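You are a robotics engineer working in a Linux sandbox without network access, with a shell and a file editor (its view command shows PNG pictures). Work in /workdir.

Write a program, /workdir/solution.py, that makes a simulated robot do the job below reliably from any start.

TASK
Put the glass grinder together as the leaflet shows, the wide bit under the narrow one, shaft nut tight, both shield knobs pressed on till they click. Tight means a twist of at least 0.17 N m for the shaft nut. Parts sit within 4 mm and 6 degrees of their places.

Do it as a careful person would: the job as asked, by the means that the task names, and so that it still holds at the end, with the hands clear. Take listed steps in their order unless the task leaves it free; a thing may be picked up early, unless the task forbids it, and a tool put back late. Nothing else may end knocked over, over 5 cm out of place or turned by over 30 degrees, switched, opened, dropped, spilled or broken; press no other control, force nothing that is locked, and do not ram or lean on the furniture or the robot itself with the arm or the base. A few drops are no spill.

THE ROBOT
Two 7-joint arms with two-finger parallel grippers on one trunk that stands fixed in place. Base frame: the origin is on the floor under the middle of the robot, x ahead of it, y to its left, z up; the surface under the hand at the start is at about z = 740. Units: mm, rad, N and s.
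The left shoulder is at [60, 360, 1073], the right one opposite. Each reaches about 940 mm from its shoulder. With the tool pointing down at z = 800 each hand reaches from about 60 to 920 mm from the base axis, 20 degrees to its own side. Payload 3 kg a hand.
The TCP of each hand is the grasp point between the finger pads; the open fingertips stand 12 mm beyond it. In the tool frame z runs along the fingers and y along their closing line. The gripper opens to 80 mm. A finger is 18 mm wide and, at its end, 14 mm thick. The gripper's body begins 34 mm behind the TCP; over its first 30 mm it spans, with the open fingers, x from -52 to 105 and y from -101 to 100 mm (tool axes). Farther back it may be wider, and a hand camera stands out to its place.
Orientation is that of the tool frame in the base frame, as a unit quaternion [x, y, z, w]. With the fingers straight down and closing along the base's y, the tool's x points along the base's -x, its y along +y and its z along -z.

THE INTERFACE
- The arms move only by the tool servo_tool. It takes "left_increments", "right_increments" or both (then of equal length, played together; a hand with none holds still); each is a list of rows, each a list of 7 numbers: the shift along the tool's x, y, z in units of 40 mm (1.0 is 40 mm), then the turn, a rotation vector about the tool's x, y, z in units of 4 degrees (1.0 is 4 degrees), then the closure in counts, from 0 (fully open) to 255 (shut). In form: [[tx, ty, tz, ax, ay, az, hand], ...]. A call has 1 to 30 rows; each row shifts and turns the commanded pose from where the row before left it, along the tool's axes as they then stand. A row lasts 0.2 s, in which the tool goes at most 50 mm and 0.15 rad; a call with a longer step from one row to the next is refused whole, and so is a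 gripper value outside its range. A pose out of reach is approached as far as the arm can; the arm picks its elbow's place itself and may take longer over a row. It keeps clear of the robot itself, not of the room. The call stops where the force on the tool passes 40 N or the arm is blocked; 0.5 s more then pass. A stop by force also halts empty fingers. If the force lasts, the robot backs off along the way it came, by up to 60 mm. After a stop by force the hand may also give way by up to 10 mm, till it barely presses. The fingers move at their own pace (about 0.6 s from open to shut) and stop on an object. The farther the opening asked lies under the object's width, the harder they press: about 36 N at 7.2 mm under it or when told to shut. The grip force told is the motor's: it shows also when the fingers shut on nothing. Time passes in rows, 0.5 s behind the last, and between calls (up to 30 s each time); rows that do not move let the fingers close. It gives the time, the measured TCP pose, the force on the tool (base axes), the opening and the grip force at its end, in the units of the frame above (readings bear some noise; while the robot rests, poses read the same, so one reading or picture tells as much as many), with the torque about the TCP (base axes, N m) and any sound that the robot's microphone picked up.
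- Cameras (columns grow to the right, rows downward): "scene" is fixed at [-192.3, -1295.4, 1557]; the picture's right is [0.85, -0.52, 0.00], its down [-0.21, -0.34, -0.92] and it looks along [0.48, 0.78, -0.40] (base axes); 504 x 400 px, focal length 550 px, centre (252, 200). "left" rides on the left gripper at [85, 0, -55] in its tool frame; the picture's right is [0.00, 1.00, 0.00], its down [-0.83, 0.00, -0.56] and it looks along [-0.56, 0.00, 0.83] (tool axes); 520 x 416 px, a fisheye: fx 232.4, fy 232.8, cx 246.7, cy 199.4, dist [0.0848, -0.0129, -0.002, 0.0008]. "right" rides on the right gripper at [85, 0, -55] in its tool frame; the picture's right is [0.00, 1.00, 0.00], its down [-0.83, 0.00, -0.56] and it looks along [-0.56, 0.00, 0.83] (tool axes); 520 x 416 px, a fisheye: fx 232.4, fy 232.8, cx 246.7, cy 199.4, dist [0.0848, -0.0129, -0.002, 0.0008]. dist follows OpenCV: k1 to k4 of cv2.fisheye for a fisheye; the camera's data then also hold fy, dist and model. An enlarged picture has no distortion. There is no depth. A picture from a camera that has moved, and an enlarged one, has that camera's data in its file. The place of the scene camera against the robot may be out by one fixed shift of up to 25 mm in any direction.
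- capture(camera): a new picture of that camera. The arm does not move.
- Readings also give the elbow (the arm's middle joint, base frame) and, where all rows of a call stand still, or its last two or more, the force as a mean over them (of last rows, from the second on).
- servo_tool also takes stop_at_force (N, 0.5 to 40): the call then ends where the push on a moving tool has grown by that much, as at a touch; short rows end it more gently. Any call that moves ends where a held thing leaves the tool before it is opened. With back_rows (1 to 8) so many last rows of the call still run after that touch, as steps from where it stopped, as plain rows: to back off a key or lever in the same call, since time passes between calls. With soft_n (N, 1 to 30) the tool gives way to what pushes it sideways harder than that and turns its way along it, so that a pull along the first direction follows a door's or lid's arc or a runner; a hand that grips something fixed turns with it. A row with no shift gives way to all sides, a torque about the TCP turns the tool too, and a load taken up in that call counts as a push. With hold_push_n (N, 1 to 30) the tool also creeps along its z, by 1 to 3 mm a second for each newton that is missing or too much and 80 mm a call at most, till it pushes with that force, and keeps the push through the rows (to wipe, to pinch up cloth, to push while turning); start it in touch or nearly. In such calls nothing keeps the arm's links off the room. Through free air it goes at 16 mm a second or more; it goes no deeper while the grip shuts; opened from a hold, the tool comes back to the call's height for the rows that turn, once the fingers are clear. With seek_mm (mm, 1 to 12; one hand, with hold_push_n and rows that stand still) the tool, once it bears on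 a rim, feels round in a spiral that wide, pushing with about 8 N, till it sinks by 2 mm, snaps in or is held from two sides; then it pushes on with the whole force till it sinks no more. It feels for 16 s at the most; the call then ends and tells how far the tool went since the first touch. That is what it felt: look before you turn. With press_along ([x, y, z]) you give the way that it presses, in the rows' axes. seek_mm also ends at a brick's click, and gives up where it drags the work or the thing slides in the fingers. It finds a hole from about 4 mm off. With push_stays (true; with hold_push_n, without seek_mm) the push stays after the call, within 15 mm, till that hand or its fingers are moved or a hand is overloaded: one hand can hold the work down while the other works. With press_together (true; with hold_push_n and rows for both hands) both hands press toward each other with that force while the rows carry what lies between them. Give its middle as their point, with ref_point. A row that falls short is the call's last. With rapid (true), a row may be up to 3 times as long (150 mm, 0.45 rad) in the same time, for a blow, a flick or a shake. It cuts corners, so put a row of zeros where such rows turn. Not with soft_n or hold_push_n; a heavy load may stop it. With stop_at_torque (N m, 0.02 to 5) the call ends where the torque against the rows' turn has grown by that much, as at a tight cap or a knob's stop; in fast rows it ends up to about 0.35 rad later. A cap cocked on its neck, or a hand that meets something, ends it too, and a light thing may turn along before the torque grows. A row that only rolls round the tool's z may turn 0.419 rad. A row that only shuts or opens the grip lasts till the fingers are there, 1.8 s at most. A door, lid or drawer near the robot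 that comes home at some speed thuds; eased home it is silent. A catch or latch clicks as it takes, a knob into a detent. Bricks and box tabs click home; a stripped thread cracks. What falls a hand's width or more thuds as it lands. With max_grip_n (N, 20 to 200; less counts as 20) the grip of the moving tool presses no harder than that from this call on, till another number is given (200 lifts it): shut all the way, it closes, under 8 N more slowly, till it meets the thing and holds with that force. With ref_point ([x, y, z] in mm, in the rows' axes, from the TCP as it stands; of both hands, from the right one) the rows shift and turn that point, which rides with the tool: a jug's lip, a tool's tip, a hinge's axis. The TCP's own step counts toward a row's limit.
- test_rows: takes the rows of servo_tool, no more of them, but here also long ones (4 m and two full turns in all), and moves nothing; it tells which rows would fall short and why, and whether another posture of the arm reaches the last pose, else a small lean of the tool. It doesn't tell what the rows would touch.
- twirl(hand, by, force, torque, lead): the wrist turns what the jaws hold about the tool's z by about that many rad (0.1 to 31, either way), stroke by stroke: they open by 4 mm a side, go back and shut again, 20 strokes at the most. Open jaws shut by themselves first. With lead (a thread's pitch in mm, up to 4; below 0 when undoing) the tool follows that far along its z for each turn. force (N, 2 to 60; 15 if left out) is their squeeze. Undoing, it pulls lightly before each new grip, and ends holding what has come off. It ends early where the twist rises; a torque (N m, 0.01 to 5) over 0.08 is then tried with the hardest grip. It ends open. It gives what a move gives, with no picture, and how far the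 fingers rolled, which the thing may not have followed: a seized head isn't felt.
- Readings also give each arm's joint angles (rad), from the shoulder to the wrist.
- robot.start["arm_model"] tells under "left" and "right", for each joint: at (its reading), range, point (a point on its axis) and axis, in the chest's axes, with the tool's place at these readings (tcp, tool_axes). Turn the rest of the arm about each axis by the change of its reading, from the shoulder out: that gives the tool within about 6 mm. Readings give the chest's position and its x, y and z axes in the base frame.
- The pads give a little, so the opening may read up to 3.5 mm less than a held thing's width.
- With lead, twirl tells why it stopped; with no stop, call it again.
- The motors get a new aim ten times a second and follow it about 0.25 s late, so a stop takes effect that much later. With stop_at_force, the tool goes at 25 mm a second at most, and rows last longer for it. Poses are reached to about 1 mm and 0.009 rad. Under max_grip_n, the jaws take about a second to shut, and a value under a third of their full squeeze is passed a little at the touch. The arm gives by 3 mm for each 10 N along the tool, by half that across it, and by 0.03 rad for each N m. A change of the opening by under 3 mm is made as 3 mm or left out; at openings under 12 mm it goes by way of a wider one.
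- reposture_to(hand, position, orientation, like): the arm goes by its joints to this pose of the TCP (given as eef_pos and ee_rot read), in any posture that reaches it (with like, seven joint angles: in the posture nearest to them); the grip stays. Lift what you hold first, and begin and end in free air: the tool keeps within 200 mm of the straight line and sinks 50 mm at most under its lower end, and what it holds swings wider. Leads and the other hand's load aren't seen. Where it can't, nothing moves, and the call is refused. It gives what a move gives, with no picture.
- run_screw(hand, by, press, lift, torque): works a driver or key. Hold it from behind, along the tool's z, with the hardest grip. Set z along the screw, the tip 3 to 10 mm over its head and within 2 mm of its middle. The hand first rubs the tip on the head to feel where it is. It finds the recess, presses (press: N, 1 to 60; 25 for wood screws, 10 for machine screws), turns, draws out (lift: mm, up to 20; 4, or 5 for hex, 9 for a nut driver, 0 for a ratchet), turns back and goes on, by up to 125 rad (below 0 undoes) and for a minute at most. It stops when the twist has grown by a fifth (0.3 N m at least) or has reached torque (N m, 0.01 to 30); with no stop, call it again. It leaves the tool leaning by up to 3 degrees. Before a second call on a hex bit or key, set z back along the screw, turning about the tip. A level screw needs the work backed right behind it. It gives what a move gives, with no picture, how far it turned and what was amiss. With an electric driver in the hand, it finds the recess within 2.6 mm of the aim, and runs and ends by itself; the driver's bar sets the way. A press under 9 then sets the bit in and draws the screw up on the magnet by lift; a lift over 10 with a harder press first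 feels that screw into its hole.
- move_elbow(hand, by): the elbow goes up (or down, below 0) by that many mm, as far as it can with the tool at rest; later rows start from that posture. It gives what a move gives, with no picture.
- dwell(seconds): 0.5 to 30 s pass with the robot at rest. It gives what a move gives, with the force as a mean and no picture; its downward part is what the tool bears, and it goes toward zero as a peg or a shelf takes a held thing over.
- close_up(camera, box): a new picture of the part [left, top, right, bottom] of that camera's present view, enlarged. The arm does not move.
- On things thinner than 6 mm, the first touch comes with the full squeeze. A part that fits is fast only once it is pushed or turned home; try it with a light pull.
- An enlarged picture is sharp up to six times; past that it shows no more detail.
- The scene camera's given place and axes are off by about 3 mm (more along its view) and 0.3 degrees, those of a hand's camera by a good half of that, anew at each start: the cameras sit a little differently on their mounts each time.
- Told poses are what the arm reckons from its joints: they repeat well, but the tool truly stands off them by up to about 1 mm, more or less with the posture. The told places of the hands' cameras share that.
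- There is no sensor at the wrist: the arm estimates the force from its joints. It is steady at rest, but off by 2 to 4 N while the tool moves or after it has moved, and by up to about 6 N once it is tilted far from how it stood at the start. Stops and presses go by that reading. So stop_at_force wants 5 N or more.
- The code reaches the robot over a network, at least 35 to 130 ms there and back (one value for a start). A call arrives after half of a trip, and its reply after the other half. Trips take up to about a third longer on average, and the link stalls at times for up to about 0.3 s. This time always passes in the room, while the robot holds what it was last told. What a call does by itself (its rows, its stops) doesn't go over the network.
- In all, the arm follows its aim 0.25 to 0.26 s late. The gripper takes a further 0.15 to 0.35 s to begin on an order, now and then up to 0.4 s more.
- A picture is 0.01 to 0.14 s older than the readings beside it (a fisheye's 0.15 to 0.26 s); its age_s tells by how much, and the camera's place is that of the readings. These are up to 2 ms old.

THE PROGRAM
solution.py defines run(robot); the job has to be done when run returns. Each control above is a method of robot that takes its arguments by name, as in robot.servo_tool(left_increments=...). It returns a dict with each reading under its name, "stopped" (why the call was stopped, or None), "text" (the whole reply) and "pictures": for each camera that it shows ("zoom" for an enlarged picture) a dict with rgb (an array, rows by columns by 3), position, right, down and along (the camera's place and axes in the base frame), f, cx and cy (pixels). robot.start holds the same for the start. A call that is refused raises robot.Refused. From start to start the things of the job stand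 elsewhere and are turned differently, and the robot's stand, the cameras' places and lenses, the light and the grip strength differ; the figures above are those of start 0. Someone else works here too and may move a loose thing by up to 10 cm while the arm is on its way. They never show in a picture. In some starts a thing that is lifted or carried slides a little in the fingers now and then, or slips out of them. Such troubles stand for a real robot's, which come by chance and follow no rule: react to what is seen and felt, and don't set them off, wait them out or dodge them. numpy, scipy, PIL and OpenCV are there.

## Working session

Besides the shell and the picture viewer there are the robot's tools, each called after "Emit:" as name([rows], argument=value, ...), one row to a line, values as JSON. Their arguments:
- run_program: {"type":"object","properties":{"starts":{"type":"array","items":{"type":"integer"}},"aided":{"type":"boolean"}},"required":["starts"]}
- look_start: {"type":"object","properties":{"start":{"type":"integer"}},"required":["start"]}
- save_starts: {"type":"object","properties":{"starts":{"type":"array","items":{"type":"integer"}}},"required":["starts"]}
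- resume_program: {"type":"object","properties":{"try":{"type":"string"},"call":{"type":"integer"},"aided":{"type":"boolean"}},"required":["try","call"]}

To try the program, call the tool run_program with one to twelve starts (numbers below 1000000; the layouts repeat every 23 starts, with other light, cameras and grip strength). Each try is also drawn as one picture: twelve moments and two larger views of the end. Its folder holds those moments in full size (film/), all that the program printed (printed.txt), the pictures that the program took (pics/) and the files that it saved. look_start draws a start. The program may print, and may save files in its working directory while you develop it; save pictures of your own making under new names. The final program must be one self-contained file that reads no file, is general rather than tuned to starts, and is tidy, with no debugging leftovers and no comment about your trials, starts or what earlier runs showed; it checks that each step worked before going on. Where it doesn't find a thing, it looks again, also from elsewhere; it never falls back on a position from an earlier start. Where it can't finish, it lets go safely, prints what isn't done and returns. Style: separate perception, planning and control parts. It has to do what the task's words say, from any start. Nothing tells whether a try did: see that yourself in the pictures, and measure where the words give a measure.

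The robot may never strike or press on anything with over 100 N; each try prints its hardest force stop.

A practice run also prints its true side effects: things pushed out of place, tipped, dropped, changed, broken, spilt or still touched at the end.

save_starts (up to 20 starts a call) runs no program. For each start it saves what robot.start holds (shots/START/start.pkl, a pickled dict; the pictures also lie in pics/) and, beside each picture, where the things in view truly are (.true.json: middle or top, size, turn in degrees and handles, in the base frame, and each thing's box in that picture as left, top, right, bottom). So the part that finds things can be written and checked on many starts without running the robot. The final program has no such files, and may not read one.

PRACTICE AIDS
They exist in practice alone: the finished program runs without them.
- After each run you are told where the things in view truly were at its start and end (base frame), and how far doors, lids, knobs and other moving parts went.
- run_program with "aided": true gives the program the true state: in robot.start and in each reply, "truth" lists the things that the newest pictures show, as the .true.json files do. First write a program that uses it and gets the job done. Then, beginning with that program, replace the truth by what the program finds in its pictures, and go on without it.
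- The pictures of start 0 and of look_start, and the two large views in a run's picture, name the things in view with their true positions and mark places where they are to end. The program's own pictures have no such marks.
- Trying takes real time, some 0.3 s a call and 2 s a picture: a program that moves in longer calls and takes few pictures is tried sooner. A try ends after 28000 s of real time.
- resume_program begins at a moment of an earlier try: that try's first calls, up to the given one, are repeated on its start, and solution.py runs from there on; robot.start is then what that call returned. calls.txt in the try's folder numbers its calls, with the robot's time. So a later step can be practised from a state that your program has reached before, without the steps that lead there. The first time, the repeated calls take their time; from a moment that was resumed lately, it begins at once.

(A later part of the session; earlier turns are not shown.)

```bash
cd /workdir; cat src/survey.py src/kin.py src/space.py
```

```text
from vision import *

# ======================================================================
# PERCEPTION: what stands where on the table
# ======================================================================

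SURE, LIKELY = 0.6, 0.42
RESTING = belief((15, 15, 1.0), (0.4, 0.4, 20))


class Scene:
    """The things found so far, the fixed obstacles, and the part of the table top that things may stand on."""

    def __init__(self):
        self.things, self.fixtures = [], []
        self.low, self.high = np.array([240.0, -560.0]), np.array([1200.0, 1000.0])

    def add(self, kind, pose):
        self.things.append(Thing(kind, pose))
        return self.things[-1]

    def of_kind(self, kind):
        return [thing for thing in self.things if thing.kind is kind]

    def bodies(self, *left_out):
        return [thing.body for thing in self.things if thing not in left_out]

    def floors(self, points, *left_out):
        """The height of the top on which something would lie at each point."""
        heights = np.full(len(points), TABLE)
        for thing in self.things:
            if thing.kind.bears and thing not in left_out:
                low, high = thing.kind.shape.boxes[0]
                x, y = (points[:, :2] - thing.pose[:2, 3]).dot(thing.pose[:2, :2]).T
                over = (x > low[0]) & (x < high[0]) & (y > low[1]) & (y < high[1])
                heights[over] = np.maximum(heights[over], carry(thing.pose, (0, 0, high[2]))[2])
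        return heights

    def cells(self, step):
        ticks = [np.arange(low, high, step) for low, high in zip(self.low, self.high)]
        return np.stack([*np.meshgrid(*ticks, indexing="ij"), np.full([len(t) for t in ticks], TABLE)], -1)

    def pieces(self, floors):
        """The corners of the convex pieces of all things, but for the bases of some that serve as floors."""
        return [carry(thing.pose, thing.kind.shape.pieces[thing in floors:]) for thing in self.things]


def votes(points, colour, views, pieces):
    """For each of a sheet of points: the share of the pictures with a free sight of it that show the colour there."""
    coloured, seen = np.zeros((2, *points.shape[:2]), np.float32)
    points = points.astype(np.float32)
    for view in views:
        free = view.uncovered(pieces)
        x, y, depth = cv2.split(cv2.transform(points, inverse(view.pose)[:3]))
        zoom = np.float32(view.focal) / np.maximum(depth, 1)
        columns, rows = x * zoom + np.float32(view.middle[0]), y * zoom + np.float32(view.middle[1])
        coloured += cv2.remap(view.mask(colour) * free, columns, rows, cv2.INTER_LINEAR)
        seen += cv2.remap(free, columns, rows, cv2.INTER_LINEAR)
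    return coloured / (seen + 0.5)


def find_walls(scene, views):
    """Bounds the table by where its colour ends, and stands walls at its far and left edges."""
    cells = scene.cells(8.0)
    top = votes(cells, "table", views, []) > 0.4
    for axis in (0, 1):
        ticks = np.moveaxis(cells[..., axis], axis, 0)[:, 0][top.sum(1 - axis) >= 12]
        scene.high[axis] = ticks.max()
    far, left = scene.high
    for xs, ys, zs in (((far, far + 200), (-1500, left + 200), (0, 2500)), ((-500, far), (left, left + 200), (0, 2500)),
                       ((240, far), (-1500, left), (TABLE - 200, TABLE))):
        scene.fixtures.append((Shape(400).box(xs, ys, zs, weight=0), SAME))


def leaflet_stand(leaflet):
    """A body that fills the room under the leaflet."""
    stand = Shape(20)
    for height in range(50, 251, 50):
        stand.box((0.58 * height + 6, 200), (-170, 170), (0, height), weight=0)
    return stand, flat_pose(*leaflet.pose[:2, 3], TABLE, heading(leaflet.pose[:3, 1]) - 90)


def likely_spots(scene, kind, views, rise, floors):
    """Where the colour of a thing gathers in about its size, rise above the table or a floor; the likeliest first."""
    size = min(kind.shape.radius / 3, np.sort(np.ptp(kind.shape.bounds, axis=0))[1] / 2)
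    step = min(10.0, max(3.5, size / 3))
    cells = scene.cells(step)
    others = [thing for thing in scene.things if thing not in floors]
    cells[..., 2] = scene.floors(cells.reshape(-1, 3), *others).reshape(cells.shape[:2]) + rise
    shares = votes(cells, kind.colour, views, scene.pieces(floors))
    blobs = cv2.GaussianBlur(shares, (0, 0), size / step) - 0.7 * cv2.GaussianBlur(shares, (0, 0), 3 * size / step)
    reach = 2 * round(2 * size / step) + 1
    peaks = (blobs == cv2.dilate(blobs, np.ones((reach, reach)))) & (blobs > max(0.015, 0.15 * blobs.max()))
    return cells[peaks][np.argsort(-blobs[peaks])]


def best_views(views, spot, radius, blockers, count):
    """The pictures that show most of a ball, and largest."""
    probes = spot + ring(8) * radius * 0.7
    views = sorted((view for view in views if view.shows(view.project(spot))), key=lambda view: -view.scale(spot))[:8]
    merits = [view.unhidden(probes, view.in_the_way(blockers, spot, radius)).mean() ** 2 * view.scale(spot) for view in views]
    return [views[k] for k in np.argsort(merits)[::-1][:count] if merits[k] > 0.2 * max(merits)]


def find_lying(scene, kind, spot, within, views, trust=RESTING):
    """The pose in which a thing best rests near a spot, and how well the pictures agree with it."""
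    step = round(max(1.2 + kind.shape.radius / 35, within / 8), 1)
    floors = [TABLE]
    if kind.shape.radius < 80:
        floors = np.unique(scene.floors(spot + patch(within, within / 2, X, Y)).round())
    poses = [kind.resting(lie, *spot[:2], floor) for lie in lying_turns(kind, step) for floor in floors]
    return search(kind, poses, patch(within, step, X, Y), views, scene.bodies(), step, trust, 3)


def find_tumbled(scene, kind, guess, views):
    """Like find_lying, near a first guess, for a thing that may lean on something."""
    step = round(2 + kind.shape.radius / 25, 1)
    swing = min(20.0, math.degrees(2 * step / kind.shape.radius))
    longest = np.argmax(np.ptp(kind.shape.bounds, axis=0))
    lies = sorted(lying_turns(kind, 1.3 * step), key=lambda lie: -abs(lie[:3, longest] @ guess[:3, longest]))
    tilts = [SAME] + [turn(axis, swing * k) for k in (1, 2) for axis in ring(5 * k)]
    centre = carry(guess, kind.shape.centre)
    poses = [shift(*centre) @ tilt @ lie @ shift(*-kind.shape.centre) for lie in lies[:16] for tilt in tilts]
    return search(kind, poses, patch(4 * step, step, X, Y, Z), views, scene.bodies(), step, FREE, 6)


def refit(kind, pose, views, blockers, trust):
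    """A pose fitted anew from close by, and how well the pictures agree with it."""
    pose = fit(kind.shape, pose, views, blockers, trust, (2.5, 2.0, 1.5, 1.0, 0.8, 0.7))
    return pose, agreement(kind, pose, views, blockers)


def collides(scene, kind, pose):
    """Would the thing be sunk into another one there?"""
    centre = carry(pose, kind.shape.centre)
    return any(clearance(kind.shape, pose, *thing.body, 1.0) < -7 or length(centre - thing.centre) < 10
               for thing in scene.things)


def find_candidates(scene, kind, views, rise, floors=()):
    """Poses in which wide pictures may show a thing, with their agreement; the likeliest first."""
    doubtful = []
    for spot in likely_spots(scene, kind, views, rise, floors)[:8 if kind.shape.radius < 30 else 3]:
        near = best_views(views, spot, kind.shape.radius, scene.bodies(), 3)
        if near:
            found = find_lying(scene, kind, spot, 6 + 0.4 * kind.shape.radius, near, belief((15, 15, 1.5), (2, 2, 20)))
            if collides(scene, kind, found[0]):
                continue
            if found[1] > LIKELY:
                yield found
            else:
                doubtful.append(found)
    yield from sorted(doubtful, key=lambda found: -found[1])
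from survey import *

# ======================================================================
# PLANNING: kinematics
# ======================================================================

DOWNWARD = turn(Y, 180)


def tool_pose(position, yaw=0.0, lean=0.0):
    """A hand over a point; its camera looks toward yaw, and lean tips the fingers that way."""
    return shift(*position) @ turn(Z, yaw) @ turn(Y, -lean) @ DOWNWARD


def lean_and_yaw(pose):
    """Splits a hand's orientation into a lean from straight down (rotation vector) and a yaw."""
    axis = np.cross(-Z, pose[:3, 2])
    lean = unit(axis) * math.radians(angle_between(-Z, pose[:3, 2]))
    upright = cv2.Rodrigues(-lean)[0] @ pose[:3, :3]
    return lean, heading(-upright[:, 0])


class Kinematics:
    """One arm's joints, for many poses at a time."""

    def __init__(self, start, hand):
        model = start["arm_model"][hand]
        chest = frame(Rotation.from_matrix(np.transpose(start["chest axes"])).as_matrix(), start["chest position"])
        self.at = np.array(model["at"])
        self.low, self.high = np.transpose(model["range"])
        self.points = carry(chest, model["point"])
        self.axes = unit(np.array(model["axis"]) @ chest[:3, :3].T)
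        self.tool = chest @ frame(Rotation.from_matrix(np.transpose(model["tool_axes"])).as_matrix(), model["tcp"])
        self.skew = np.array([np.cross(np.eye(3), axis) for axis in self.axes])
        self.shoulder = self.points[0]
        self.mirror = float(np.sign(self.axes[0, 2]))
        wrist = carry(inverse(self.tool), self.points[5])
        self.wrist_depth, self.wrist_offset = -wrist[2], length(wrist[:2])

    def forward(self, joints):
        """Tool poses, joint points and joint axes."""
        count = len(joints)
        rotation, origin = np.tile(np.eye(3), (count, 1, 1)), np.zeros((count, 3))
        points, axes = np.zeros((2, count, 7, 3))
        angles = (joints - self.at)[:, :, None, None]
        steps = np.eye(3) + np.sin(angles) * self.skew + (1 - np.cos(angles)) * (self.skew @ self.skew)
        for k in range(7):
            points[:, k] = rotation @ self.points[k] + origin
            axes[:, k] = rotation @ self.axes[k]
            rotation = rotation @ steps[:, k]
            origin = points[:, k] - rotation @ self.points[k]
        poses = np.tile(np.eye(4), (count, 1, 1))
        poses[:, :3, :3] = rotation @ self.tool[:3, :3]
        poses[:, :3, 3] = rotation @ self.tool[:3, 3] + origin
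        return poses, points, axes

    def _converge(self, targets, joints, rounds, pull):
        """Damped least squares; pull draws the elbow toward the plane above the shoulder."""
        lever = 300.0
        for _ in range(rounds):
            poses, points, axes = self.forward(joints)
            error = np.hstack([(targets[:, :3, 3] - poses[:, :3, 3]) / lever,
                               rotvec(targets[:, :3, :3] @ poses[:, :3, :3].transpose(0, 2, 1))])
            jacobian = np.concatenate([np.cross(axes, poses[:, None, :3, 3] - points) / lever, axes], 2)
            wish = np.zeros_like(joints)
            wish[:, 2] = -pull * joints[:, 2]
            rest = error - np.einsum("nji,nj->ni", jacobian, wish)
            square = jacobian.transpose(0, 2, 1) @ jacobian + 2e-3 * np.eye(6)
            step = wish + (jacobian @ np.linalg.solve(square, rest[:, :, None]))[:, :, 0]
            joints = joints + step / np.maximum(1, np.abs(step).max(1, keepdims=True) / 0.35)
            joints[:, :6] = np.clip(joints[:, :6], self.low[:6], self.high[:6])
            joints[:, 3] = np.maximum(joints[:, 3], 0.56)
        return joints, np.linalg.norm(error, axis=1) * lever

    def stretch(self, tools):
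        """How far from the shoulder the wrist has to be at least for each pose."""
        way = tools[..., :3, 3] - self.wrist_depth * tools[..., :3, 2] - self.shoulder
        along = (way * tools[..., :3, 2]).sum(-1)
        return np.hypot(along, np.sqrt(np.maximum((way ** 2).sum(-1) - along ** 2, 0)) - self.wrist_offset)

    def links(self, joints):
        """The middles of balls that fill the forearm and the wrist."""
        _, (points,), (axes,) = self.forward(np.array([joints], float))
        elbow, wrist, bulge = points[3], points[5], 68 * axes[5]
        return np.array([*np.linspace(elbow, wrist, 5), wrist + bulge, wrist - bulge, points[6]])

    def spare(self, joints):
        """How far the joints are from their ends and from a stretched elbow (rad)."""
        room = np.minimum(joints - self.low, self.high - joints)
        return np.minimum(room.min(-1), 1.5 * (joints[..., 3] - 0.56))

    def solve(self, targets):
        """Elbow-up postures for the poses, and the room that each leaves (negative: out of reach)."""
        targets = np.asarray(targets)
        way = targets[:, :3, 3] - self.shoulder
        bearing = np.arctan2(way[:, 1], way[:, 0])
        yaws = np.radians([lean_and_yaw(pose)[1] for pose in targets])
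        joints = np.tile([0.0, 0.35, 0.0, 1.8, 0.0, 1.0, 0.0], (len(targets), 1))
        joints[:, 0], joints[:, 6] = self.mirror * bearing, self.mirror * (bearing - yaws)
        joints, _ = self._converge(targets, joints, 14, 0.5)
        joints, error = self._converge(targets, joints, 8, 0.0)
        middle = (self.low[6] + self.high[6]) / 2
        joints[:, 6] = (joints[:, 6] - middle + math.pi) % (2 * math.pi) - math.pi + middle
        return joints, np.where(error < 1.0, self.spare(joints), -error / 100)

    def track(self, joints, path):
        """The postures along a path of close poses, from a given posture, and the least room on it."""
        postures, room = [], np.inf
        joints = np.array([joints], float)
        for pose in path:
            joints, _ = self._converge(pose[None], joints, 2, 0.1)
            joints, error = self._converge(pose[None], joints, 2, 0.0)
            postures.append(joints[0])
            room = min(room, self.spare(joints[0]) if error[0] < 4 else -1.0)
        return np.array(postures), room


def straight(a, b, step=40.0, swing=7.0):
    """Poses from a (left out) to b, at most step mm and swing degrees apart."""
    distance, angle = gap(a, b)
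    count = max(1, math.ceil(distance / step), math.ceil(angle / swing))
    return [between(a, b, (k + 1) / count) for k in range(count)]


def sweep(a, b, long_way, step=40.0, swing=7.0):
    """Like straight, but the hand's lean and its yaw change apart, the yaw the short or the long way round."""
    (lean_a, yaw_a), (lean_b, yaw_b) = lean_and_yaw(a), lean_and_yaw(b)
    change = (yaw_b - yaw_a + 180) % 360 - 180
    if long_way:
        change -= math.copysign(360, change)
    angle = abs(change) + math.degrees(length(lean_b - lean_a))
    count = max(1, math.ceil(gap(a, b)[0] / step), math.ceil(angle / swing))
    path = []
    for share in (np.arange(count) + 1) / count:
        lean = cv2.Rodrigues(lean_a + share * (lean_b - lean_a))[0]
        rotation = lean @ (turn(Z, yaw_a + share * change) @ DOWNWARD)[:3, :3]
        path.append(frame(rotation, a[:3, 3] + share * (b[:3, 3] - a[:3, 3])))
    return path
from kin import *

# ======================================================================
# PLANNING: free space, paths and viewpoints
# ======================================================================

LINK_RADIUS = 60.0
LINK = Shape(15.0).turned([(0, -50), (LINK_RADIUS, -50), (LINK_RADIUS, 50), (0, 50)], weight=0)
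FULL_STRETCH = 712.0


def parking_pose(arm):
    return tool_pose((370, 480 * arm.side, 1120))


def arm_bodies(arm, tool, joints, opening):
    return [(hand_shape(round(opening)), tool)] + [(LINK, shift(*ball)) for ball in arm.kinematics.links(joints)]


class Space:
    """Tells how much room a body or an arm has among obstacles."""

    def __init__(self, bodies):
        self.bodies = list(bodies)

    def room(self, shape, pose, cap, least=-np.inf):
        """The gap to the nearest obstacle, up to cap; it gives up once that is under least."""
        for k, (other, other_pose) in enumerate(self.bodies):
            cap = clearance(shape, pose, other, other_pose, cap)
            if cap < least:
                self.bodies.insert(0, self.bodies.pop(k))
                break
        return cap

    def distance(self, points):
        return np.min([shape.distance(carry(inverse(pose), points)) for shape, pose in self.bodies], axis=0)

    def link_room(self, arm, joints):
        return self.distance(arm.kinematics.links(joints)).min() - LINK_RADIUS


def reach_cost(arm, tools):
    """A first price for poses of the hand by their lean and by the arm's stretch; infinite out of reach."""
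    lean = np.degrees(np.arccos(np.clip(-tools[..., 2, 2], -1, 1)))
    stretch = arm.kinematics.stretch(tools)
    cost = (lean / 45) ** 2 + np.maximum(0, (stretch - FULL_STRETCH + 50) / 50) ** 2
    return np.where((stretch < FULL_STRETCH) & (lean < 100), cost, np.inf)


def joint_cost(spare):
    return np.where(spare > 0.12, 2 * np.maximum(0, 1 - spare / 0.6) ** 2, np.inf)


def climb(arm, pose, height):
    """Poses from a given one up to a height; they draw toward the shoulder where they would leave the reach."""
    most = max(FULL_STRETCH - 12, arm.kinematics.stretch(pose))
    inward = unit((arm.kinematics.shoulder - pose[:3, 3]) * (1, 1, 0))
    poses = [pose]
    for above in straight(pose, moved(pose, Z * (height - pose[2, 3])), 20) if height > pose[2, 3] + 1 else ():
        poses.append(moved(above, inward * max(0.0, 1.1 * (arm.kinematics.stretch(above) - most))))
    return poses


def find_path(arm, target, space):
    """Legs of poses that take a hand and its load to a target: up, across and down; None if there are none."""
    start = arm.pose
    shapes = [(hand_shape(round(arm.opening)), SAME)] + ([(arm.load.kind.shape, arm.hold)] if arm.load else [])

    def room(pose, cap):
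        return min(space.room(shape, pose @ own, cap, cap - 1e-3) for shape, own in shapes)

    def is_free(poses, margin):
        return all(room(pose, margin) >= margin for pose in poses[len(poses) // 2::-1] + poses[len(poses) // 2 + 1:])

    def is_in_reach(poses):
        postures, spare = arm.kinematics.track(arm.joints, poses)
        return spare > 0.03 and all(space.link_room(arm, joints) > 0 for joints in postures[1::2])

    is_short = gap(start, target)[0] < 25 and gap(start, target)[1] < 15
    lowest = min(start[2, 3], target[2, 3])
    middle = np.array([470.0, 250.0 * arm.side, 1050.0])
    detours = [[]] + [[tool_pose(middle, yaw * arm.side)] for yaw in (-60, -130, 10)]
    for detour, rise in itertools.product(detours, (0, 25, 55, 90, 130, 180, 240, 310)):
        up, down = climb(arm, start, lowest + rise), climb(arm, target, lowest + rise)[::-1]
        stops, up, down = [up[-1], *detour, down[0]], up[1:], down[1:]
        for long_ways in itertools.product((False, True), repeat=len(stops) - 1):
            across = [sweep(a, b, long_way) for a, b, long_way in zip(stops, stops[1:], long_ways)]
            if (is_free(sum(across, []), 3 if is_short else 22) and is_free(up[1:] + down[:-1], 0)
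                    and is_in_reach(up[1::2] + sum(across, []) + down[::-2][::-1])):
                return [leg for leg in (up, *across, down) if leg]
    return None


def find_viewpoint(arms, centre, radius, space, blockers, earlier):
    """An arm and a pose from which its camera sees a ball well, and from another side than the earlier eyes."""
    probes = centre + np.vstack([ring(6) * radius * 0.5, Z * 0])
    options = []
    for arm in arms:
        for farther, lean, yaw in itertools.product((1.0, 1.4, 2.0), (-22, 0, 18), range(0, 360, 20)):
            tool = tool_pose((0, 0, 0), yaw, lean)
            camera = tool @ arm.camera.mount
            eye = centre - camera[:3, 2] * (165 + 1.1 * radius) * farther
            tool = moved(tool, eye - camera[:3, 3])
            alike = sum(max(0.0, 1 - angle_between(eye - centre, other - centre) / 55) ** 2 for other in earlier)
            distance, angle = gap(arm.pose, tool)
            cost = reach_cost(arm, tool) + 1.5 * (farther - 1) + 8 * alike + distance / 700 + angle / 300
            options.append((float(cost), arm, tool, eye))
    best = (np.inf, None, None)
    for cost, arm, tool, eye in sorted(options, key=lambda option: option[0]):
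        if cost >= best[0]:
            break
        hidden = np.zeros(len(probes), bool)
        for shape, pose in blockers:
            hidden |= shape.hides(carry(inverse(pose), probes), carry(inverse(pose), eye))
        cost += 8 * hidden.mean()
        if cost >= best[0] or space.room(hand_shape(round(arm.opening)), tool, 28, 27) < 27:
            continue
        (joints,), (spare,) = arm.kinematics.solve([tool])
        cost += joint_cost(spare)
        if cost < best[0] and space.link_room(arm, joints) > 15:
            best = (cost, arm, tool)
    return best[1:]
```

```bash
cd /workdir; cat src/plan.py src/control.py
```

```text
from space import *

# ======================================================================
# PLANNING: grasps, and routes from where a part lies to its seat
# ======================================================================

PAD = np.array([(x, 0, z) for x in np.arange(-8.5, 9) for z in np.arange(-5.5, 12)])
PAD_WEIGHTS = np.clip((9 - np.maximum(abs(PAD[:, 0]), abs(PAD[:, 2] - 3))) / 2.5, 0, 1)
LEAST_ROOM = 1.2


@dataclass(eq=False)
class Grasp:
    """A pose of the hand in a part's frame."""
    kind: Kind
    pose: np.ndarray
    width: float
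    cost: float = 0.0

    @property
    def opening(self):
        return max(round(self.width) + 9, 13)

    def fits(self):
        """Does the hand, shut and open, touch the part with its pads alone?"""
        return all(clearance(hand_shape(opening), self.pose, self.kind.shape, SAME, 2.0) >= LEAST_ROOM
                   for opening in (round(self.width) + 4, self.opening))


@dataclass
class Stance:
    """An arm that holds a part somewhere."""
    arm: object
    grasp: Grasp
    tool: np.ndarray
    cost: float

    @property
    def part(self):
        return self.tool @ inverse(self.grasp.pose)


@dataclass
class Route:
    """A pick, and what follows it unless the part goes straight to its seat."""
    cost: float
    pick: Stance
    rest: Stance = None
    give: Stance = None
    take: Stance = None


def pinch_grasps(kind, pinch):
    """The grasps on one pair of faces, priced by how much of the pads bears and how far off centre."""
    half = np.maximum(pinch.half, 0.5)
    reaches = half + (1.5 if kind.is_round else 4, 6)
    ticks = [np.linspace(-reach, reach, 2 * min(math.ceil(reach / 1.5), 8) + 1) for reach in reaches]
    places = np.array([(u, 0, v) for u, v in itertools.product(*ticks)])
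    centre = carry(inverse(pinch.pose), kind.shape.centre)
    rows = []
    for angle in range(0, 360, 15):
        tool = turn(Y, angle) @ shift(0, 0, -3)
        touch = (places[:, None] + carry(tool, PAD))[..., ::2]
        weights = np.clip(half + 0.5 - abs(touch), 0, 1).prod(2) * PAD_WEIGHTS
        bearing = weights.sum(1)
        middles = (touch * weights[..., None]).sum(1) / (bearing[:, None] + 1e-9)
        rows += [(moved(tool, place), *row) for place, *row in zip(places, bearing, middles - centre[::2])]
    most = max(bearing for _, bearing, _ in rows)
    for tool, bearing, lever in rows:
        if bearing > 0.3 * most:
            aside = abs(tool[0, 3] + 3 * tool[0, 2]) / 8 if kind.is_round else 0
            cost = pinch.cost + 3 * (1 - bearing / most) ** 2 + (lever[0] / 55) ** 2 + abs(lever[1]) / 150 + aside
            yield Grasp(kind, pinch.pose @ tool, pinch.width, cost)
            yield Grasp(kind, pinch.pose @ tool @ ROUND_ABOUT, pinch.width, cost)


@functools.lru_cache(None)
def grasps_of(kind):
    """All grasps of a part that differ by more than its symmetries, the cheapest first."""
    found = {}
    for pinch in kind.pinches:
        for grasp in pinch_grasps(kind, pinch):
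            twins = np.round((kind.symmetries @ grasp.pose)[:, :3].reshape(-1, 12) * 10 + 0.013).astype(int)
            found.setdefault(tuple(twins[np.lexsort(twins.T)[0]]), grasp)
    return sorted(found.values(), key=lambda grasp: grasp.cost)


class Station:
    """The ways in which an arm can hold a part that stands in one of some like poses, worked out as needed."""

    def __init__(self, arm, space, poses, grasps, shunned=()):
        self.arm, self.space, self.grasps = arm, space, grasps
        self.tools = poses[None] @ np.array([grasp.pose for grasp in grasps])[:, None]
        lowest = (self.tools[..., 2, :3] @ hand_shape(13).corners.T).min(-1) + self.tools[..., 2, 3]
        self.costs = np.where(lowest > TABLE + LEAST_ROOM, reach_cost(arm, self.tools), np.inf)
        for tool in shunned:
            alike = (self.tools[..., :3, :3] * tool[:3, :3]).sum((2, 3)) > 2.85
            self.costs += 2.0 * (alike & (np.linalg.norm(self.tools[..., :3, 3] - tool[:3, 3], axis=2) < 15))
        self.bounds = self.costs.min(1)
        self.known = {}

    def best(self, k):
        """The cheapest stance for the k-th grasp, or None."""
        if k not in self.known:
            self.known[k] = self._work_out(k) if self.grasps[k].fits else None
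        return self.known[k]

    def _work_out(self, k):
        grasp, hand, best = self.grasps[k], hand_shape(self.grasps[k].opening), None
        near = np.flatnonzero(np.isfinite(self.costs[k]))
        if len(near) <= 4:
            near = [s for s in near if self.space.room(hand, self.tools[k, s], 2.0, LEAST_ROOM) >= LEAST_ROOM]
        if not len(near):
            return None
        tools = self.tools[k, near]
        postures, spare = self.arm.kinematics.solve(tools)
        costs = self.costs[k, near] + joint_cost(spare) + 0.1 * abs(postures[:, 6] - self.arm.joints[6])
        for s in np.argsort(costs):
            if costs[s] >= (best.cost - 0.1 if best else np.inf):
                break
            room = self.space.room(hand, tools[s], 7.0, LEAST_ROOM)
            if room < LEAST_ROOM:
                continue
            above = min(self.space.room(hand, moved(tools[s], Z * rise), 14.0, LEAST_ROOM) for rise in (12, 40))
            cost = costs[s] + (1 - room / 7) ** 2 + 2 * (1 - above / 14) ** 2
            if above >= LEAST_ROOM and cost < (best.cost if best else np.inf):
                if self.space.link_room(self.arm, postures[s]) > 5:
                    best = Stance(self.arm, grasp, tools[s], float(cost))
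        return best


def best_carry(start, end, limit=np.inf):
    """The cheapest grasp that serves at two stations: its cost and both stances, or None."""
    own = np.array([grasp.cost for grasp in start.grasps])
    bounds, best, found = own + start.bounds + end.bounds, None, 0
    for k in np.argsort(bounds):
        if bounds[k] >= limit or found == 25:
            break
        place = end.best(k)
        pick = place and own[k] + place.cost + start.bounds[k] < limit and start.best(k)
        if pick:
            found += 1
            if own[k] + pick.cost + place.cost < limit:
                limit = own[k] + pick.cost + place.cost
                best = (limit, pick, place)
    return best


def spread_out(station):
    """The numbers of a station's cheapest grasps, one for each turn and neighbourhood."""
    chosen = {}
    for k in np.argsort([grasp.cost for grasp in station.grasps] + station.bounds):
        pose = station.grasps[k].pose
        key = (*np.round(pose[:3, :3].ravel(), 2), *np.round((pose[:3, 3] + 3 * pose[:3, 2]) / 11))
        if station.bounds[k] < 3.5 and key not in chosen and station.grasps[k].fits:
            chosen[key] = k
    return np.array(list(chosen.values()), int)


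def find_meeting(giver, taker, giving, taking, space):
    """Where two hands can both hold a part, given their grasps: the cost and the part's pose, or None."""
    wrists = [carry(grasp.pose, (0, 0, -200)) for grasp in (giving, taking)]
    middle = (giving.pose[:3, 3] + taking.pose[:3, 3]) / 2
    across = unit(wrists[0] - wrists[1]) * giver.side
    ahead = unit(np.cross(across, np.cross(middle - sum(wrists) / 2, across)))
    own = inverse(frame(np.stack([np.cross(across, ahead), across, ahead], 1), middle))
    parts = np.array([shift(x, 0, z) @ turn(Z, yaw) @ turn(Y, 180 - pitch) @ own for (x, z), yaw, pitch
                      in itertools.product(((500, 980), (600, 1060)), (0, -25, 25), (-15, 10, 35, 60))])
    costs, postures = np.zeros(len(parts)), []
    for arm, grasp in ((giver, giving), (taker, taking)):
        joints, spare = arm.kinematics.solve(parts @ grasp.pose)
        costs += joint_cost(spare - 0.1) + 0.2 * reach_cost(arm, parts @ grasp.pose)
        postures.append(joints)
    for k in np.argsort(costs)[:np.isfinite(costs).sum()]:
        hands = [(hand_shape(grasp.opening), parts[k] @ grasp.pose) for grasp in (giving, taking)]
        other = Space(arm_bodies(giver, hands[0][1], postures[0][k], giving.opening))
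        if (all(space.room(*body, 30) >= 30 for body in (*hands, (giving.kind.shape, parts[k])))
                and other.link_room(taker, postures[1][k]) > 25):
            return costs[k], parts[k]
    return None


def hands_are_apart(giving, taking):
    """Can one hand come to a part, and the other leave it, along their fingers?"""
    return all(clearance(hand_shape(giving.opening), giving.pose @ shift(0, 0, -a),
                         hand_shape(taking.opening), taking.pose @ shift(0, 0, -b), 9.0) > 8.0
               for a, b in ((0, 0), (0, 25), (25, 0), (0, 60), (60, 0)))


def best_handover(start, end, space):
    """The cheapest route on which one hand picks a part and the other takes it from there, or None."""
    firsts, seconds = spread_out(start), spread_out(end)
    if not len(firsts) or not len(seconds):
        return None
    twins = start.grasps[0].kind.symmetries
    giving = np.array([start.grasps[k].pose for k in firsts])[:, None, None]
    taking = (twins[None] @ np.array([end.grasps[k].pose for k in seconds])[:, None])[None]
    own = [np.array([station.grasps[k].cost + station.bounds[k] for k in numbers])
           for station, numbers in ((start, firsts), (end, seconds))]
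    apart = [np.linalg.norm((giving - taking)[..., :3, :] @ (0, 0, depth, 1), axis=-1) for depth in (3, -50, -200)]
    costs = own[0][:, None, None] + own[1][:, None] + 2 * np.maximum(0, 1 - apart[2] / 330)
    costs = np.where((apart[0] > 27) & (apart[1] > 75) & (apart[2] > 250), costs, np.inf)
    for flat_index in np.argsort(costs, axis=None)[:min(6000, np.isfinite(costs).sum())]:
        i, j, s = np.unravel_index(flat_index, costs.shape)
        first, second = start.grasps[firsts[i]], end.grasps[seconds[j]]
        second = Grasp(second.kind, twins[s] @ second.pose, second.width)
        if start.best(firsts[i]) and end.best(seconds[j]) and hands_are_apart(first, second):
            meeting = find_meeting(start.arm, end.arm, first, second, space)
            if meeting:
                give, take = (Stance(arm, grasp, meeting[1] @ grasp.pose, 0.0)
                              for arm, grasp in ((start.arm, first), (end.arm, second)))
                return Route(costs[i, j, s] + meeting[0], start.best(firsts[i]), give=give, take=take)
    return None


def find_free_spot(arms, space):
    """A bare place on the table that both hands reach."""
    spots = np.array([(x, y, TABLE + 8) for x in range(380, 720, 15) for y in range(-220, 221, 15)], float)
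    standing = Space(body for body in space.bodies if body[0].radius < 1000)
    room = np.min([standing.distance(spots + Z * rise) - rise / 3 for rise in (0, 60, 120)], axis=0)
    far = np.max([np.linalg.norm(spots[:, :2] - arm.kinematics.shoulder[:2], axis=1) for arm in arms], axis=0)
    return spots[np.argmax(np.minimum(room, 110) - np.maximum(far - 700, 0) - far / 20)] - Z * 8


def resting_poses(kind, lie, spot):
    """All poses in which a thing can rest at a spot in a given way."""
    yaws = [0] if kind.is_round and abs(lie[2, 2]) > 0.9 else range(0, 360, 15)
    twins = kind.symmetries[::len(kind.symmetries) // len(kind.twins) // 2] if kind.is_round and len(yaws) > 1 \
        else kind.symmetries
    return np.array([kind.resting(turn(Z, yaw) @ lie, *spot) @ twin for yaw in yaws for twin in twins])


def plan_route(arms, thing, step, seat, space, shunned):
    """How to bring a thing to its seat, or nearer to it; None if no hand can pick it up to any use."""
    kind = thing.kind
    grasps = grasps_of(kind)
    starts = [Station(arm, space, thing.pose @ kind.symmetries, grasps, shunned) for arm in arms]
    ends = [Station(arm, space, moved(seat, Z * step.drop) @ kind.symmetries, grasps) for arm in arms]
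    for end in ends if step.screwed else ():
        end.bounds[[abs(grasp.pose[2, 2]) < 0.999 or length(grasp.pose[:2, 3]) > 0.1 for grasp in grasps]] = np.inf
    best = Route(np.inf, None)
    for start, end in zip(starts, ends):
        found = best_carry(start, end, best.cost)
        best = Route(*found[:2]) if found else best
    if best.cost < 6.0:
        return best
    if kind.can_be_set_down:
        spot = find_free_spot(arms, space)
        tilts = [kind.gap(kind.about_centre(lie), SAME)[1] for lie in kind.lies]
        tilt = min(angle_between((thing.pose @ twin)[:3, 2], Z) for twin in kind.twins)
        is_there = length((thing.centre - spot)[:2]) < 60
        for lie, its_tilt in sorted(zip(kind.lies, tilts), key=lambda pair: pair[1]):
            if its_tilt > tilt + (-20 if is_there else 20):
                continue
            poses, detour = resting_poses(kind, lie, spot), 2.0 + its_tilt / 15
            for start in starts:
                found = best_carry(start, Station(start.arm, space, poses, grasps), best.cost - detour)
                best = Route(found[0] + detour, found[1], rest=found[2]) if found else best
    else:
        for start, end in zip(starts, ends[::-1]):
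            route = best_handover(start, end, space)
            best = route if route and route.cost + 2.0 < best.cost else best
    return best if best.pick else None
from plan import *

# ======================================================================
# CONTROL: one arm
# ======================================================================

WIDEST = 80.1
MOST_ROWS = 30


class Mishap(Exception):
    """Something did not go as planned; the step is to be tried anew."""


class Link:
    """The robot's interface and its newest readings."""

    def __init__(self, robot):
        self.robot, self.readings = robot, dict(robot.start)
        self.is_settled = True

    def call(self, name, **arguments):
        try:
            reply = getattr(self.robot, name)(**arguments)
        except self.robot.Refused as refusal:
            raise Mishap(f"{name} was refused: {refusal}")
        self.readings.update(reply)
        self.is_settled = name in ("dwell", "close_up")
        return reply

    def settle(self):
        if not self.is_settled:
            self.call("dwell", seconds=0.5)


def eased(start, leg):
    """The same way from a start pose, begun and ended gently."""
    poses, rows = [start, *leg], np.arange(len(leg) + 2)
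    speeds = np.minimum(np.minimum(rows + 1, len(rows) - rows), 3)
    marks = np.cumsum(speeds) / speeds.sum() * len(leg) - 1e-9
    return [between(poses[int(mark)], poses[int(mark) + 1], mark % 1) for mark in marks]


class Arm:
    """An arm with its hand and its camera. load is the thing it holds, hold that thing's pose in the tool's frame."""

    def __init__(self, link, name, side):
        self.link, self.name, self.side = link, name, side
        self.kinematics = Kinematics(link.readings, name)
        self.camera = Camera(link.readings["pictures"][name])
        self.closure = 0.0
        self.load = self.hold = self.grasp = None

    def reading(self, name):
        return np.array(self.link.readings[f"{self.name}_{name}"], float)

    @property
    def pose(self):
        return frame(Rotation.from_quat(self.reading("ee_rot")).as_matrix(), self.reading("eef_pos"))

    @property
    def joints(self):
        return self.reading("joint angles")

    @property
    def opening(self):
        return float(self.reading("grip_width"))

    def servo(self, poses, **options):
        """One row to each pose."""
        rows, last = [], self.pose
        for pose in poses:
            step, last = inverse(last) @ pose, pose
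            rows.append([*map(float, step[:3, 3] / 40), *map(float, np.degrees(rotvec(step[:3, :3])) / 4), self.closure])
        return self.link.call("servo_tool", **{f"{self.name}_increments": rows}, **options)

    def follow(self, legs):
        """Goes along legs of poses through free air."""
        calls, last = [[]], self.pose
        for leg in legs:
            if len(leg) == 1 and max(gap(last, leg[0])) < 0.05:
                continue
            for part in np.array_split(leg, math.ceil(len(leg) / (MOST_ROWS - 2))):
                poses, last = eased(last, part), part[-1]
                calls += [[]] if len(calls[-1]) + len(poses) > MOST_ROWS else []
                calls[-1] += poses
        for poses in filter(None, calls):
            stopped = self.servo(poses)["stopped"]
            distance, angle = gap(self.pose, poses[-1])
            if stopped or distance > 12 or angle > 5:
                raise Mishap(f"the {self.name} arm did not get through: {stopped or 'out of reach'}")

    def slide(self, target, step=20.0):
        self.follow([straight(self.pose, target, step)])

    def aim(self, target):
        """Goes to a pose close by, and works off what the joints' friction leaves."""
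        self.slide(target, 8.0)
        for _ in range(3):
            self.link.settle()
            distance, angle = gap(self.pose, target)
            if distance < 0.45 and angle < 0.35:
                break
            self.servo([between(self.pose, target, 0.6)])

    def feel(self, target, force, step):
        """Goes straight to a target in rows of step mm unless something resists; tells whether it did."""
        poses = straight(self.pose, target, step, 2.0)
        for first in range(0, len(poses), MOST_ROWS):
            if self.servo(poses[first:first + MOST_ROWS], stop_at_force=force)["stopped"]:
                return True
        return False

    def set_opening(self, opening, **options):
        self.closure = float(np.clip(255 * (1 - opening / WIDEST), 0, 255))
        self.servo([self.pose], **options)

    def picture(self, box):
        self.link.settle()
        picture = self.link.call("close_up", camera=self.name, box=box)["pictures"]["zoom"]
        return View(picture, self.reading("eef_pos"), self.opening, self.camera)

    def view(self, centre, radius):
        """An enlarged picture of a ball."""
        self.link.settle()
        return self.picture(self.camera.box(self.pose, centre, radius))
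```

```bash
cd /workdir; cat src/scout.py dev/log.py dev/e3.py dev/d2.py dev/data.py dev/build.py
```

```text
from control import *

# ======================================================================
# CONTROL: getting about, and looking for things
# ======================================================================

OVERVIEW_HEIGHT = 1085.0
OVERVIEW_BOX = [115, 5, 379, 269]
# Places and yaws from which the hands see the whole table between them, in the order of a tour.
OVERVIEWS = {"right": [(465, -330, 0), (465, -100, 0), (625, 20, 0), (625, -210, 0), (765, -330, 0), (750, -100, 0),
                       (750, -100, 180), (765, -330, 180), (600, -400, 90)],
             "left": [(465, 380, 0), (465, 130, 0), (625, 250, 0), (640, 520, 50), (720, 520, 10), (765, 380, 0),
                      (750, 130, 0), (750, 130, -180), (765, 380, -180)]}
LOOSE_KINDS = [TRAY, SHIELD, GRID, GRID, FENCE, SEAL, FILLER, SPONGE, WIDE_BIT, NARROW_BIT, NUT, KNOB, KNOB]


class Scout:
    """Moves the hands among the things, and keeps track of where these are."""

    def __init__(self, robot):
        self.link = Link(robot)
        self.arms = [Arm(self.link, "left", 1), Arm(self.link, "right", -1)]
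        self.scene = Scene()

    def other(self, arm):
        return self.arms[arm is self.arms[0]]

    def obstacles(self, *left_out):
        held = [arm.load for arm in self.arms]
        return self.scene.fixtures + self.scene.bodies(*left_out, *held)

    def travel(self, arm, target, *left_out):
        other = self.other(arm)
        bodies = self.obstacles(*left_out) + arm_bodies(other, other.pose, other.joints, other.opening)
        legs = find_path(arm, target, Space(bodies))
        if legs is None:
            raise Mishap(f"the {arm.name} arm finds no way")
        arm.follow(legs)

    def park(self, arm):
        if gap(arm.pose, parking_pose(arm))[0] > 20:
            self.travel(arm, parking_pose(arm))

    def go(self, arm, target, *left_out):
        """Takes a hand to a pose, with the other one out of the way."""
        self.park(self.other(arm))
        self.travel(arm, target, *left_out)

    def overview(self, near=None, within=np.inf):
        """Wide pictures of the table, or of its part around a point."""
        views = []
        for arm in self.arms[::-1]:
            for x, y, yaw in OVERVIEWS[arm.name]:
                if near is None or length(near[:2] - (x, y) - 40 * turn(Z, yaw)[:2, 0]) < within:
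                    self.go(arm, tool_pose((x, y, OVERVIEW_HEIGHT), yaw))
                    views.append(arm.picture(OVERVIEW_BOX))
        return views

    def look_at(self, centre, radius, count, *left_out, earlier=(), arms=None):
        """Close pictures of a ball, each from another side."""
        views, eyes = [], [view.eye for view in earlier]
        while len(views) < count and len(eyes) < len(earlier) + count + 2:
            arm, tool = find_viewpoint(arms or self.arms, centre, radius, Space(self.obstacles()),
                                       self.scene.bodies(*left_out), eyes)
            if arm is None:
                break
            eyes.append(carry(tool, arm.camera.mount[:3, 3]))
            with contextlib.suppress(Mishap):
                self.go(arm, tool)
                views.append(arm.view(centre, radius))
        if not views:
            raise Mishap("no hand can get a look there")
        return views

    def examine(self, kind, centre, within):
        """Looks closely for a thing within some distance of a point, and adds it to the scene if it is there."""
        radius = 1.15 * kind.shape.radius + within
        views = self.look_at(centre, radius, 2)
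        pose, score = find_lying(self.scene, kind, centre, within, views)
        if 0.25 < score < SURE:
            views += self.look_at(carry(pose, kind.shape.centre), radius, 1, earlier=views)
            pose, score = max(find_lying(self.scene, kind, centre, within, views),
                              find_tumbled(self.scene, kind, pose, views), key=lambda found: found[1])
        return Thing(kind, pose, views), score * (not collides(self.scene, kind, pose))

    def find(self, kind, views):
        """Adds a thing to the scene that wide pictures hint at and close ones bear out; None if there is none."""
        rise = min(np.ptp(kind.shape.bounds, axis=0)) * (0.2 if kind.bears else 0.5)
        best, best_score = None, LIKELY
        floors = self.scene.of_kind(BOARD) if kind.shape.radius < 60 else ()
        for pose, _ in itertools.islice(find_candidates(self.scene, kind, views, rise, floors), 4):
            thing, score = self.examine(kind, carry(pose, kind.shape.centre), 10)
            if score > best_score:
                best, best_score = thing, score
            if best_score > SURE:
                break
        if best:
            self.scene.things.append(best)
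        return best

    def find_fixture(self, kind, views, rise):
        """The pose of one of the large things that the others stand around or in."""
        pose, score = next(find_candidates(self.scene, kind, views, rise), (None, 0.0))
        if score < 0.2:
            raise Mishap(f"the {kind.name} is not to be seen")
        return pose

    def survey(self):
        """Finds the table's bounds and the whole kit, and the cameras' true places on the hands."""
        scene, views = self.scene, self.overview()
        for arm in self.arms:
            arm.camera.balance([view for view in views if view.camera is arm.camera])
        find_walls(scene, views)
        scene.fixtures.append(leaflet_stand(scene.add(LEAFLET, self.find_fixture(LEAFLET, views, 130))))
        housing = scene.add(HOUSING, self.find_fixture(HOUSING, views, DECK))
        for holder, colour, rise in ((BOARD, "wood", 14), (RACK, "yellow", 50)):
            pose = scene.add(holder, self.find_fixture(loaded(holder, colour), views, rise)).pose
            for kind, offset in LOADS[holder]:
                scene.add(kind, pose @ shift(*offset))
        for arm, thing in zip(self.arms, (housing, *scene.of_kind(BOARD))):
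            thing.pose = levelled(thing.pose, TABLE)
            thing.views = self.look_at(thing.centre, 0.9 * thing.kind.shape.radius, 5, thing, arms=[arm])
            calibrate(arm.camera, thing, thing.views, scene.bodies(thing))
        for kind in LOOSE_KINDS:
            self.find(kind, views)
import pickle,time,traceback,sys
np.set_printoptions(precision=2,suppress=True,linewidth=200)
TK={'grinder housing':HOUSING,'shaft seal':SEAL,'wide grinding bit':WIDE_BIT,'narrow grinding bit':NARROW_BIT,'wick sponge':SPONGE,'filler block':FILLER,'straight fence':FENCE,'wide splash guard':WIDE_GUARD,'narrow splash guard':NARROW_GUARD,'work grid':GRID,'eye shield':SHIELD,'water tray':TRAY,'shield post':POST}
DEV={'n':0,'calls':0,'t0':time.time(),'log':open('log.txt','w'),'truth':[],'clock':0,'w':None}
def log(*a):
    print('[%d c%d t%.0f]'%(DEV['n'],DEV['calls'],DEV['clock']),*a,file=DEV['log']);DEV['log'].flush()
def truth_err(kind,pose):
    c=carry(pose,kind.shape.centre)
    ts=[t for t in DEV['truth'] if TK.get(t['name']) is kind]
    if not ts: return ''
    t=min(ts,key=lambda t:length(c-t['centre']))
    return 'err %s tr(yaw %s tilt %s)'%((c-t['centre']).round(1),t.get('yaw'),t.get('tilt'))
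def desc(kind,pose):
    return '%s %s yaw %.1f tilt %.1f %s'%(kind.name,carry(pose,kind.shape.centre).round(1),heading(pose[:3,0]),angle_between(pose[:3,2],Z),truth_err(kind,pose))
_call=Link.call
def call(self,name,**k):
    DEV['calls']+=1
    r=_call(self,name,**k)
    DEV['clock']=self.readings.get('clock',0)
    if r.get('truth') and name=='close_up': DEV['truth']=r['truth'] if isinstance(r['truth'],list) else r['truth']['things']
    if name not in ('close_up','dwell'):
        opts={a:b for a,b in k.items() if 'increments' not in a}
        h=k.get('hand') or ('left' if 'left_increments' in k else 'right')
        extra=[l for l in r['text'].split('\n') if not l.startswith(('left_','right_','chest','clock'))]
        if opts or r.get('stopped') or any('sound' in l or 'hear' in l for l in extra):
            log('  ',name,h,opts,self.readings[h+'_eef_pos'],'F',self.readings[h+'_ft_force'],'w',self.readings[h+'_grip_width'],self.readings[h+'_finger_force'],'|'.join(extra)[:420])
    return r
Link.call=call
_pic=Arm.picture
def picture(self,box):
    v=_pic(self,box);v.n=DEV['n']
    p=self.link.readings['pictures']['zoom']
    w=DEV['w']
    pickle.dump(dict(pic={k:(cv2.imencode('.png',x)[1] if k=='rgb' else x) for k,x in p.items()},pos=self.reading('eef_pos'),opening=self.opening,hand=self.name,mount=self.camera.mount,gain=self.camera.gain,truth=DEV['truth'],
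        things=[(t.kind.name,t.pose) for t in w.scene.things],hold=[(a.name,a.load.kind.name,a.hold) for a in w.arms if a.load],call=DEV['calls']),open('v%03d.pkl'%DEV['n'],'wb'))
    DEV['n']+=1
    return v
Arm.picture=picture
def wrap(cls,name,after):
    f=getattr(cls,name) if not isinstance(cls,dict) else cls[name]
    def g(*a,**k):
        t=time.process_time();r=f(*a,**k);after(r,time.process_time()-t,*a);return r
    if isinstance(cls,dict): cls[name]=g
    else: setattr(cls,name,g)
_init=Scout.__init__
def init(self,robot):
    _init(self,robot);DEV['w']=self
    pickle.dump({k:v for k,v in robot.start.items() if k!='pictures'},open('start.pkl','wb'))
Scout.__init__=init
def dump_scene(w,name):
    pickle.dump(dict(things=[(t.kind.name,t.pose) for t in w.scene.things],high=w.scene.high,mounts=[a.camera.mount for a in w.arms],gains=[a.camera.gain for a in w.arms]),open(name,'wb'))
wrap(Scout,'examine',lambda r,dt,*a:log('examine',desc(r[0].kind,r[0].pose),'score %.2f'%r[1],[v.n for v in r[0].views],'%.1fs'%dt))
wrap(Scout,'find',lambda r,dt,s,k,*a:r or log('NOT FOUND',k.name))
wrap(Scout,'survey',lambda r,dt,w:(dump_scene(w,'scene.pkl'),log('survey done cpu %.0f real %.0f'%(dt,time.time()-DEV['t0']))))
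wrap(globals(),'find_candidates',lambda r,dt,s,k,*a:log('cands',k.name,[(carry(p,k.shape.centre).round().astype(int).tolist(),round(float(q),2)) for p,q in r[:5]],'%.1fs'%dt))
wrap(globals(),'calibrate',lambda r,dt,c,th,*a:log('calib',deviation(c.mount,NOMINAL_MOUNT,np.zeros(3))*[1,1,1,57.3,57.3,57.3],desc(th.kind,th.pose),'%.1fs'%dt))

def dump_state(w,name,**k):
    pickle.dump(dict(things=[(t.kind.name,t.pose) for t in w.scene.things],high=w.scene.high,mounts=[a.camera.mount for a in w.arms],
      readings={a:b for a,b in w.link.readings.items() if a not in ('pictures','truth')},loads=[(w.scene.things.index(a.load),a.hold) if a.load else None for a in w.arms],**k),open(name,'wb'))
def _fp(r,dt,arm,target,space):
    if r is None:
        n='nopath%d.pkl'%DEV['calls'];dump_state(DEV['w'],n,arm=arm.name,target=target);log('NO PATH',n,arm.name,target[:3,3],'%.1fs'%dt)
    elif dt>3: log('slow path %.1f'%dt)
wrap(globals(),'find_path',_fp)
_mi=Mishap.__init__
def mi(self,*a): Exception.__init__(self,*a);log('MISHAP',*a)
Mishap.__init__=mi
def run(robot):
    w=Scout(robot)
    try: w.survey()
    except Exception: log(traceback.format_exc());print('EXC')
from data import *
from scout import *
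import parts
KN={k.name:k for k in vars(parts).values() if isinstance(k,Kind)}
_c={}
def cam(run,h):
    if (run,h) not in _c:
        st=pickle.load(open('/workdir/shots/0/start.pkl','rb'));_c[run,h]=Camera(st['pictures'][h])
    return _c[run,h]
def load(run,n,shared=True):
    d=pickle.load(open(f'/workdir/runs/{run}/v{n:03d}.pkl','rb'));p=dict(d['pic']);p['rgb']=cv2.imdecode(p['rgb'],1)
    c=cam(run,d['hand']);c.mount=d['mount'].copy();c.gain=d['gain']
    v=View(p,d['pos'],d['opening'],c);v.n=n;v.d=d;v.side=d['hand']
    v.things=[Thing(KN[k],T) for k,T in d['things']];v.truth=d['truth']
    v.held=[(KN[k],T) for h,k,T in d['hold'] if h==d['hand']]
    return v
def scene_of(v):
    sc=Scene();sc.things=list(v.things);return sc
def show(run,ns,cols=3,size=520,marks=True):
    ims=[]
    for n in ns:
        v=load(run,n)
        held=[k for k,T in v.held]
        b=[t.body for t in v.things]+[(k.shape,v.tool@T) for k,T in v.held]
        im=overlay(v,[],1)
        if marks:
            im=cv2.resize((255*(v.rgb[:,:,::-1]/255.)**.75).astype(np.uint8),None,fx=1,fy=1)
            for i,(shape,pose) in enumerate(b):
                if carry(inverse(v.pose),carry(pose,shape.centre))[2]<20: continue
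                P,o,w,c,sh=v.outline(shape,pose,[v.hand]+b[:i]+b[i+1:],500)
                for (a,bb) in (v.project(P)+0.5): cv2.circle(im,(int(a),int(bb)),0,(0,255,0),-1)
            im=np.ascontiguousarray(im[::-1,::-1])
        cv2.putText(im,str(n),(4,18),0,0.6,(255,255,255),2);ims.append(im)
    montage(ims,cols,size)
if __name__=='__main__':
    show(sys.argv[1],[int(a) for a in sys.argv[4:]],int(sys.argv[2]),abs(int(sys.argv[3])),int(sys.argv[3])>0)
import sys,pickle,glob,json,os; sys.path.insert(0,'/workdir/src')
import numpy as np
np.set_printoptions(precision=2,suppress=True,linewidth=170)
def truth(s):
    out={}
    for c in ['scene','left','right']:
        for t in json.load(open(f'/workdir/shots/{s%23}/pics/000_{c}.true.json'))['things']: out[(t['name'],tuple(t['centre']))]=t
    return list(out.values())
from survey import *
def cams(run):
    c=pickle.load(open(f'/workdir/runs/{run}/cams.pkl','rb')) if os.path.exists(f'/workdir/runs/{run}/cams.pkl') else pickle.load(open('/workdir/shots/0/start.pkl','rb'))['pictures']
    return {h:Camera(dict(c[h],rgb=np.zeros((416,520,3)))) for h in ('left','right')}
def views(run,pat,C):
    out=[]
    for f in sorted(glob.glob(f'/workdir/runs/{run}/{pat}.pkl')):
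        p,rd,h=pickle.load(open(f,'rb'))[:3];v=View(p,rd[h+'_eef_pos'],rd[h+'_grip_width'],C[h]);v.name=os.path.basename(f)[:-4];v.side=h;out.append(v)
    return out
def overlay(v,things,scale=1,blockers=(),gamma=.75):
    im=cv2.resize((255*(v.rgb[:,:,::-1]/255.)**gamma).astype(np.uint8),None,fx=scale,fy=scale,interpolation=cv2.INTER_CUBIC)
    for shape,pose in things:
        P,o,w,c,sh=v.outline(shape,pose,[v.hand,*blockers],700)
        for (a,b),ww in zip((v.project(P)+0.5)*scale,w): cv2.circle(im,(int(a),int(b)),1 if scale>1.2 else 0,(0,255,0) if ww>.3 else (255,128,0),-1)
    return np.ascontiguousarray(im[::-1,::-1])
def montage(ims,cols,size=None,out='/tmp/m.png'):
    if size: ims=[cv2.resize(i,(size,size),interpolation=cv2.INTER_AREA) for i in ims]
    ims=list(ims)
    while len(ims)%cols: ims.append(ims[0]*0)
    cv2.imwrite(out,np.vstack([np.hstack(ims[i:i+cols]) for i in range(0,len(ims),cols)]))
KINDS={'grinder housing':HOUSING,'shaft seal':SEAL,'wide grinding bit':WIDE_BIT,'narrow grinding bit':NARROW_BIT,'wick sponge':SPONGE,'filler block':FILLER,'straight fence':FENCE,'wide splash guard':WIDE_GUARD,'narrow splash guard':NARROW_GUARD,'work grid':GRID,'eye shield':SHIELD,'water tray':TRAY,'shield post':POST}
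import sys,re
mods=sys.argv[1:]
out=[]
for m in mods:
    s=open(m).read()
    s=re.sub(r'^from (geom|kin|parts|vision|survey|plan|control|job|space|scout) import \*\n','',s,flags=re.M)
    out.append(s.strip('\n'))
open('/workdir/solution.py','w').write('\n\n\n'.join(out)+'\n')
```

```bash
cd /workdir; ls runs; ls runs/012_start0 | head -20; ls pics | head -40; ls start0/pics
```

```text
003_start0
004_start0
005_start0
006_start0
007_start0
008_start0
009_start0
010_start0
010_start1
010_start10
010_start11
010_start2
010_start3
010_start4
010_start5
010_start6
010_start7
010_start8
010_start9
011_start0
011_start5
012_start0
012_start1
012_start13
012_start15
012_start2
012_start3
012_start7
012_start8
log.txt
pics
printed.txt
solution.py
start.pkl
v000.pkl
v001.pkl
v002.pkl
v003.pkl
v004.pkl
v005.pkl
v006.pkl
v007.pkl
v008.pkl
v009.pkl
v010.pkl
v011.pkl
v012.pkl
v013.pkl
v014.pkl
000_left.json
000_left.png
000_right.json
000_right.png
000_scene.json
000_scene.png
```

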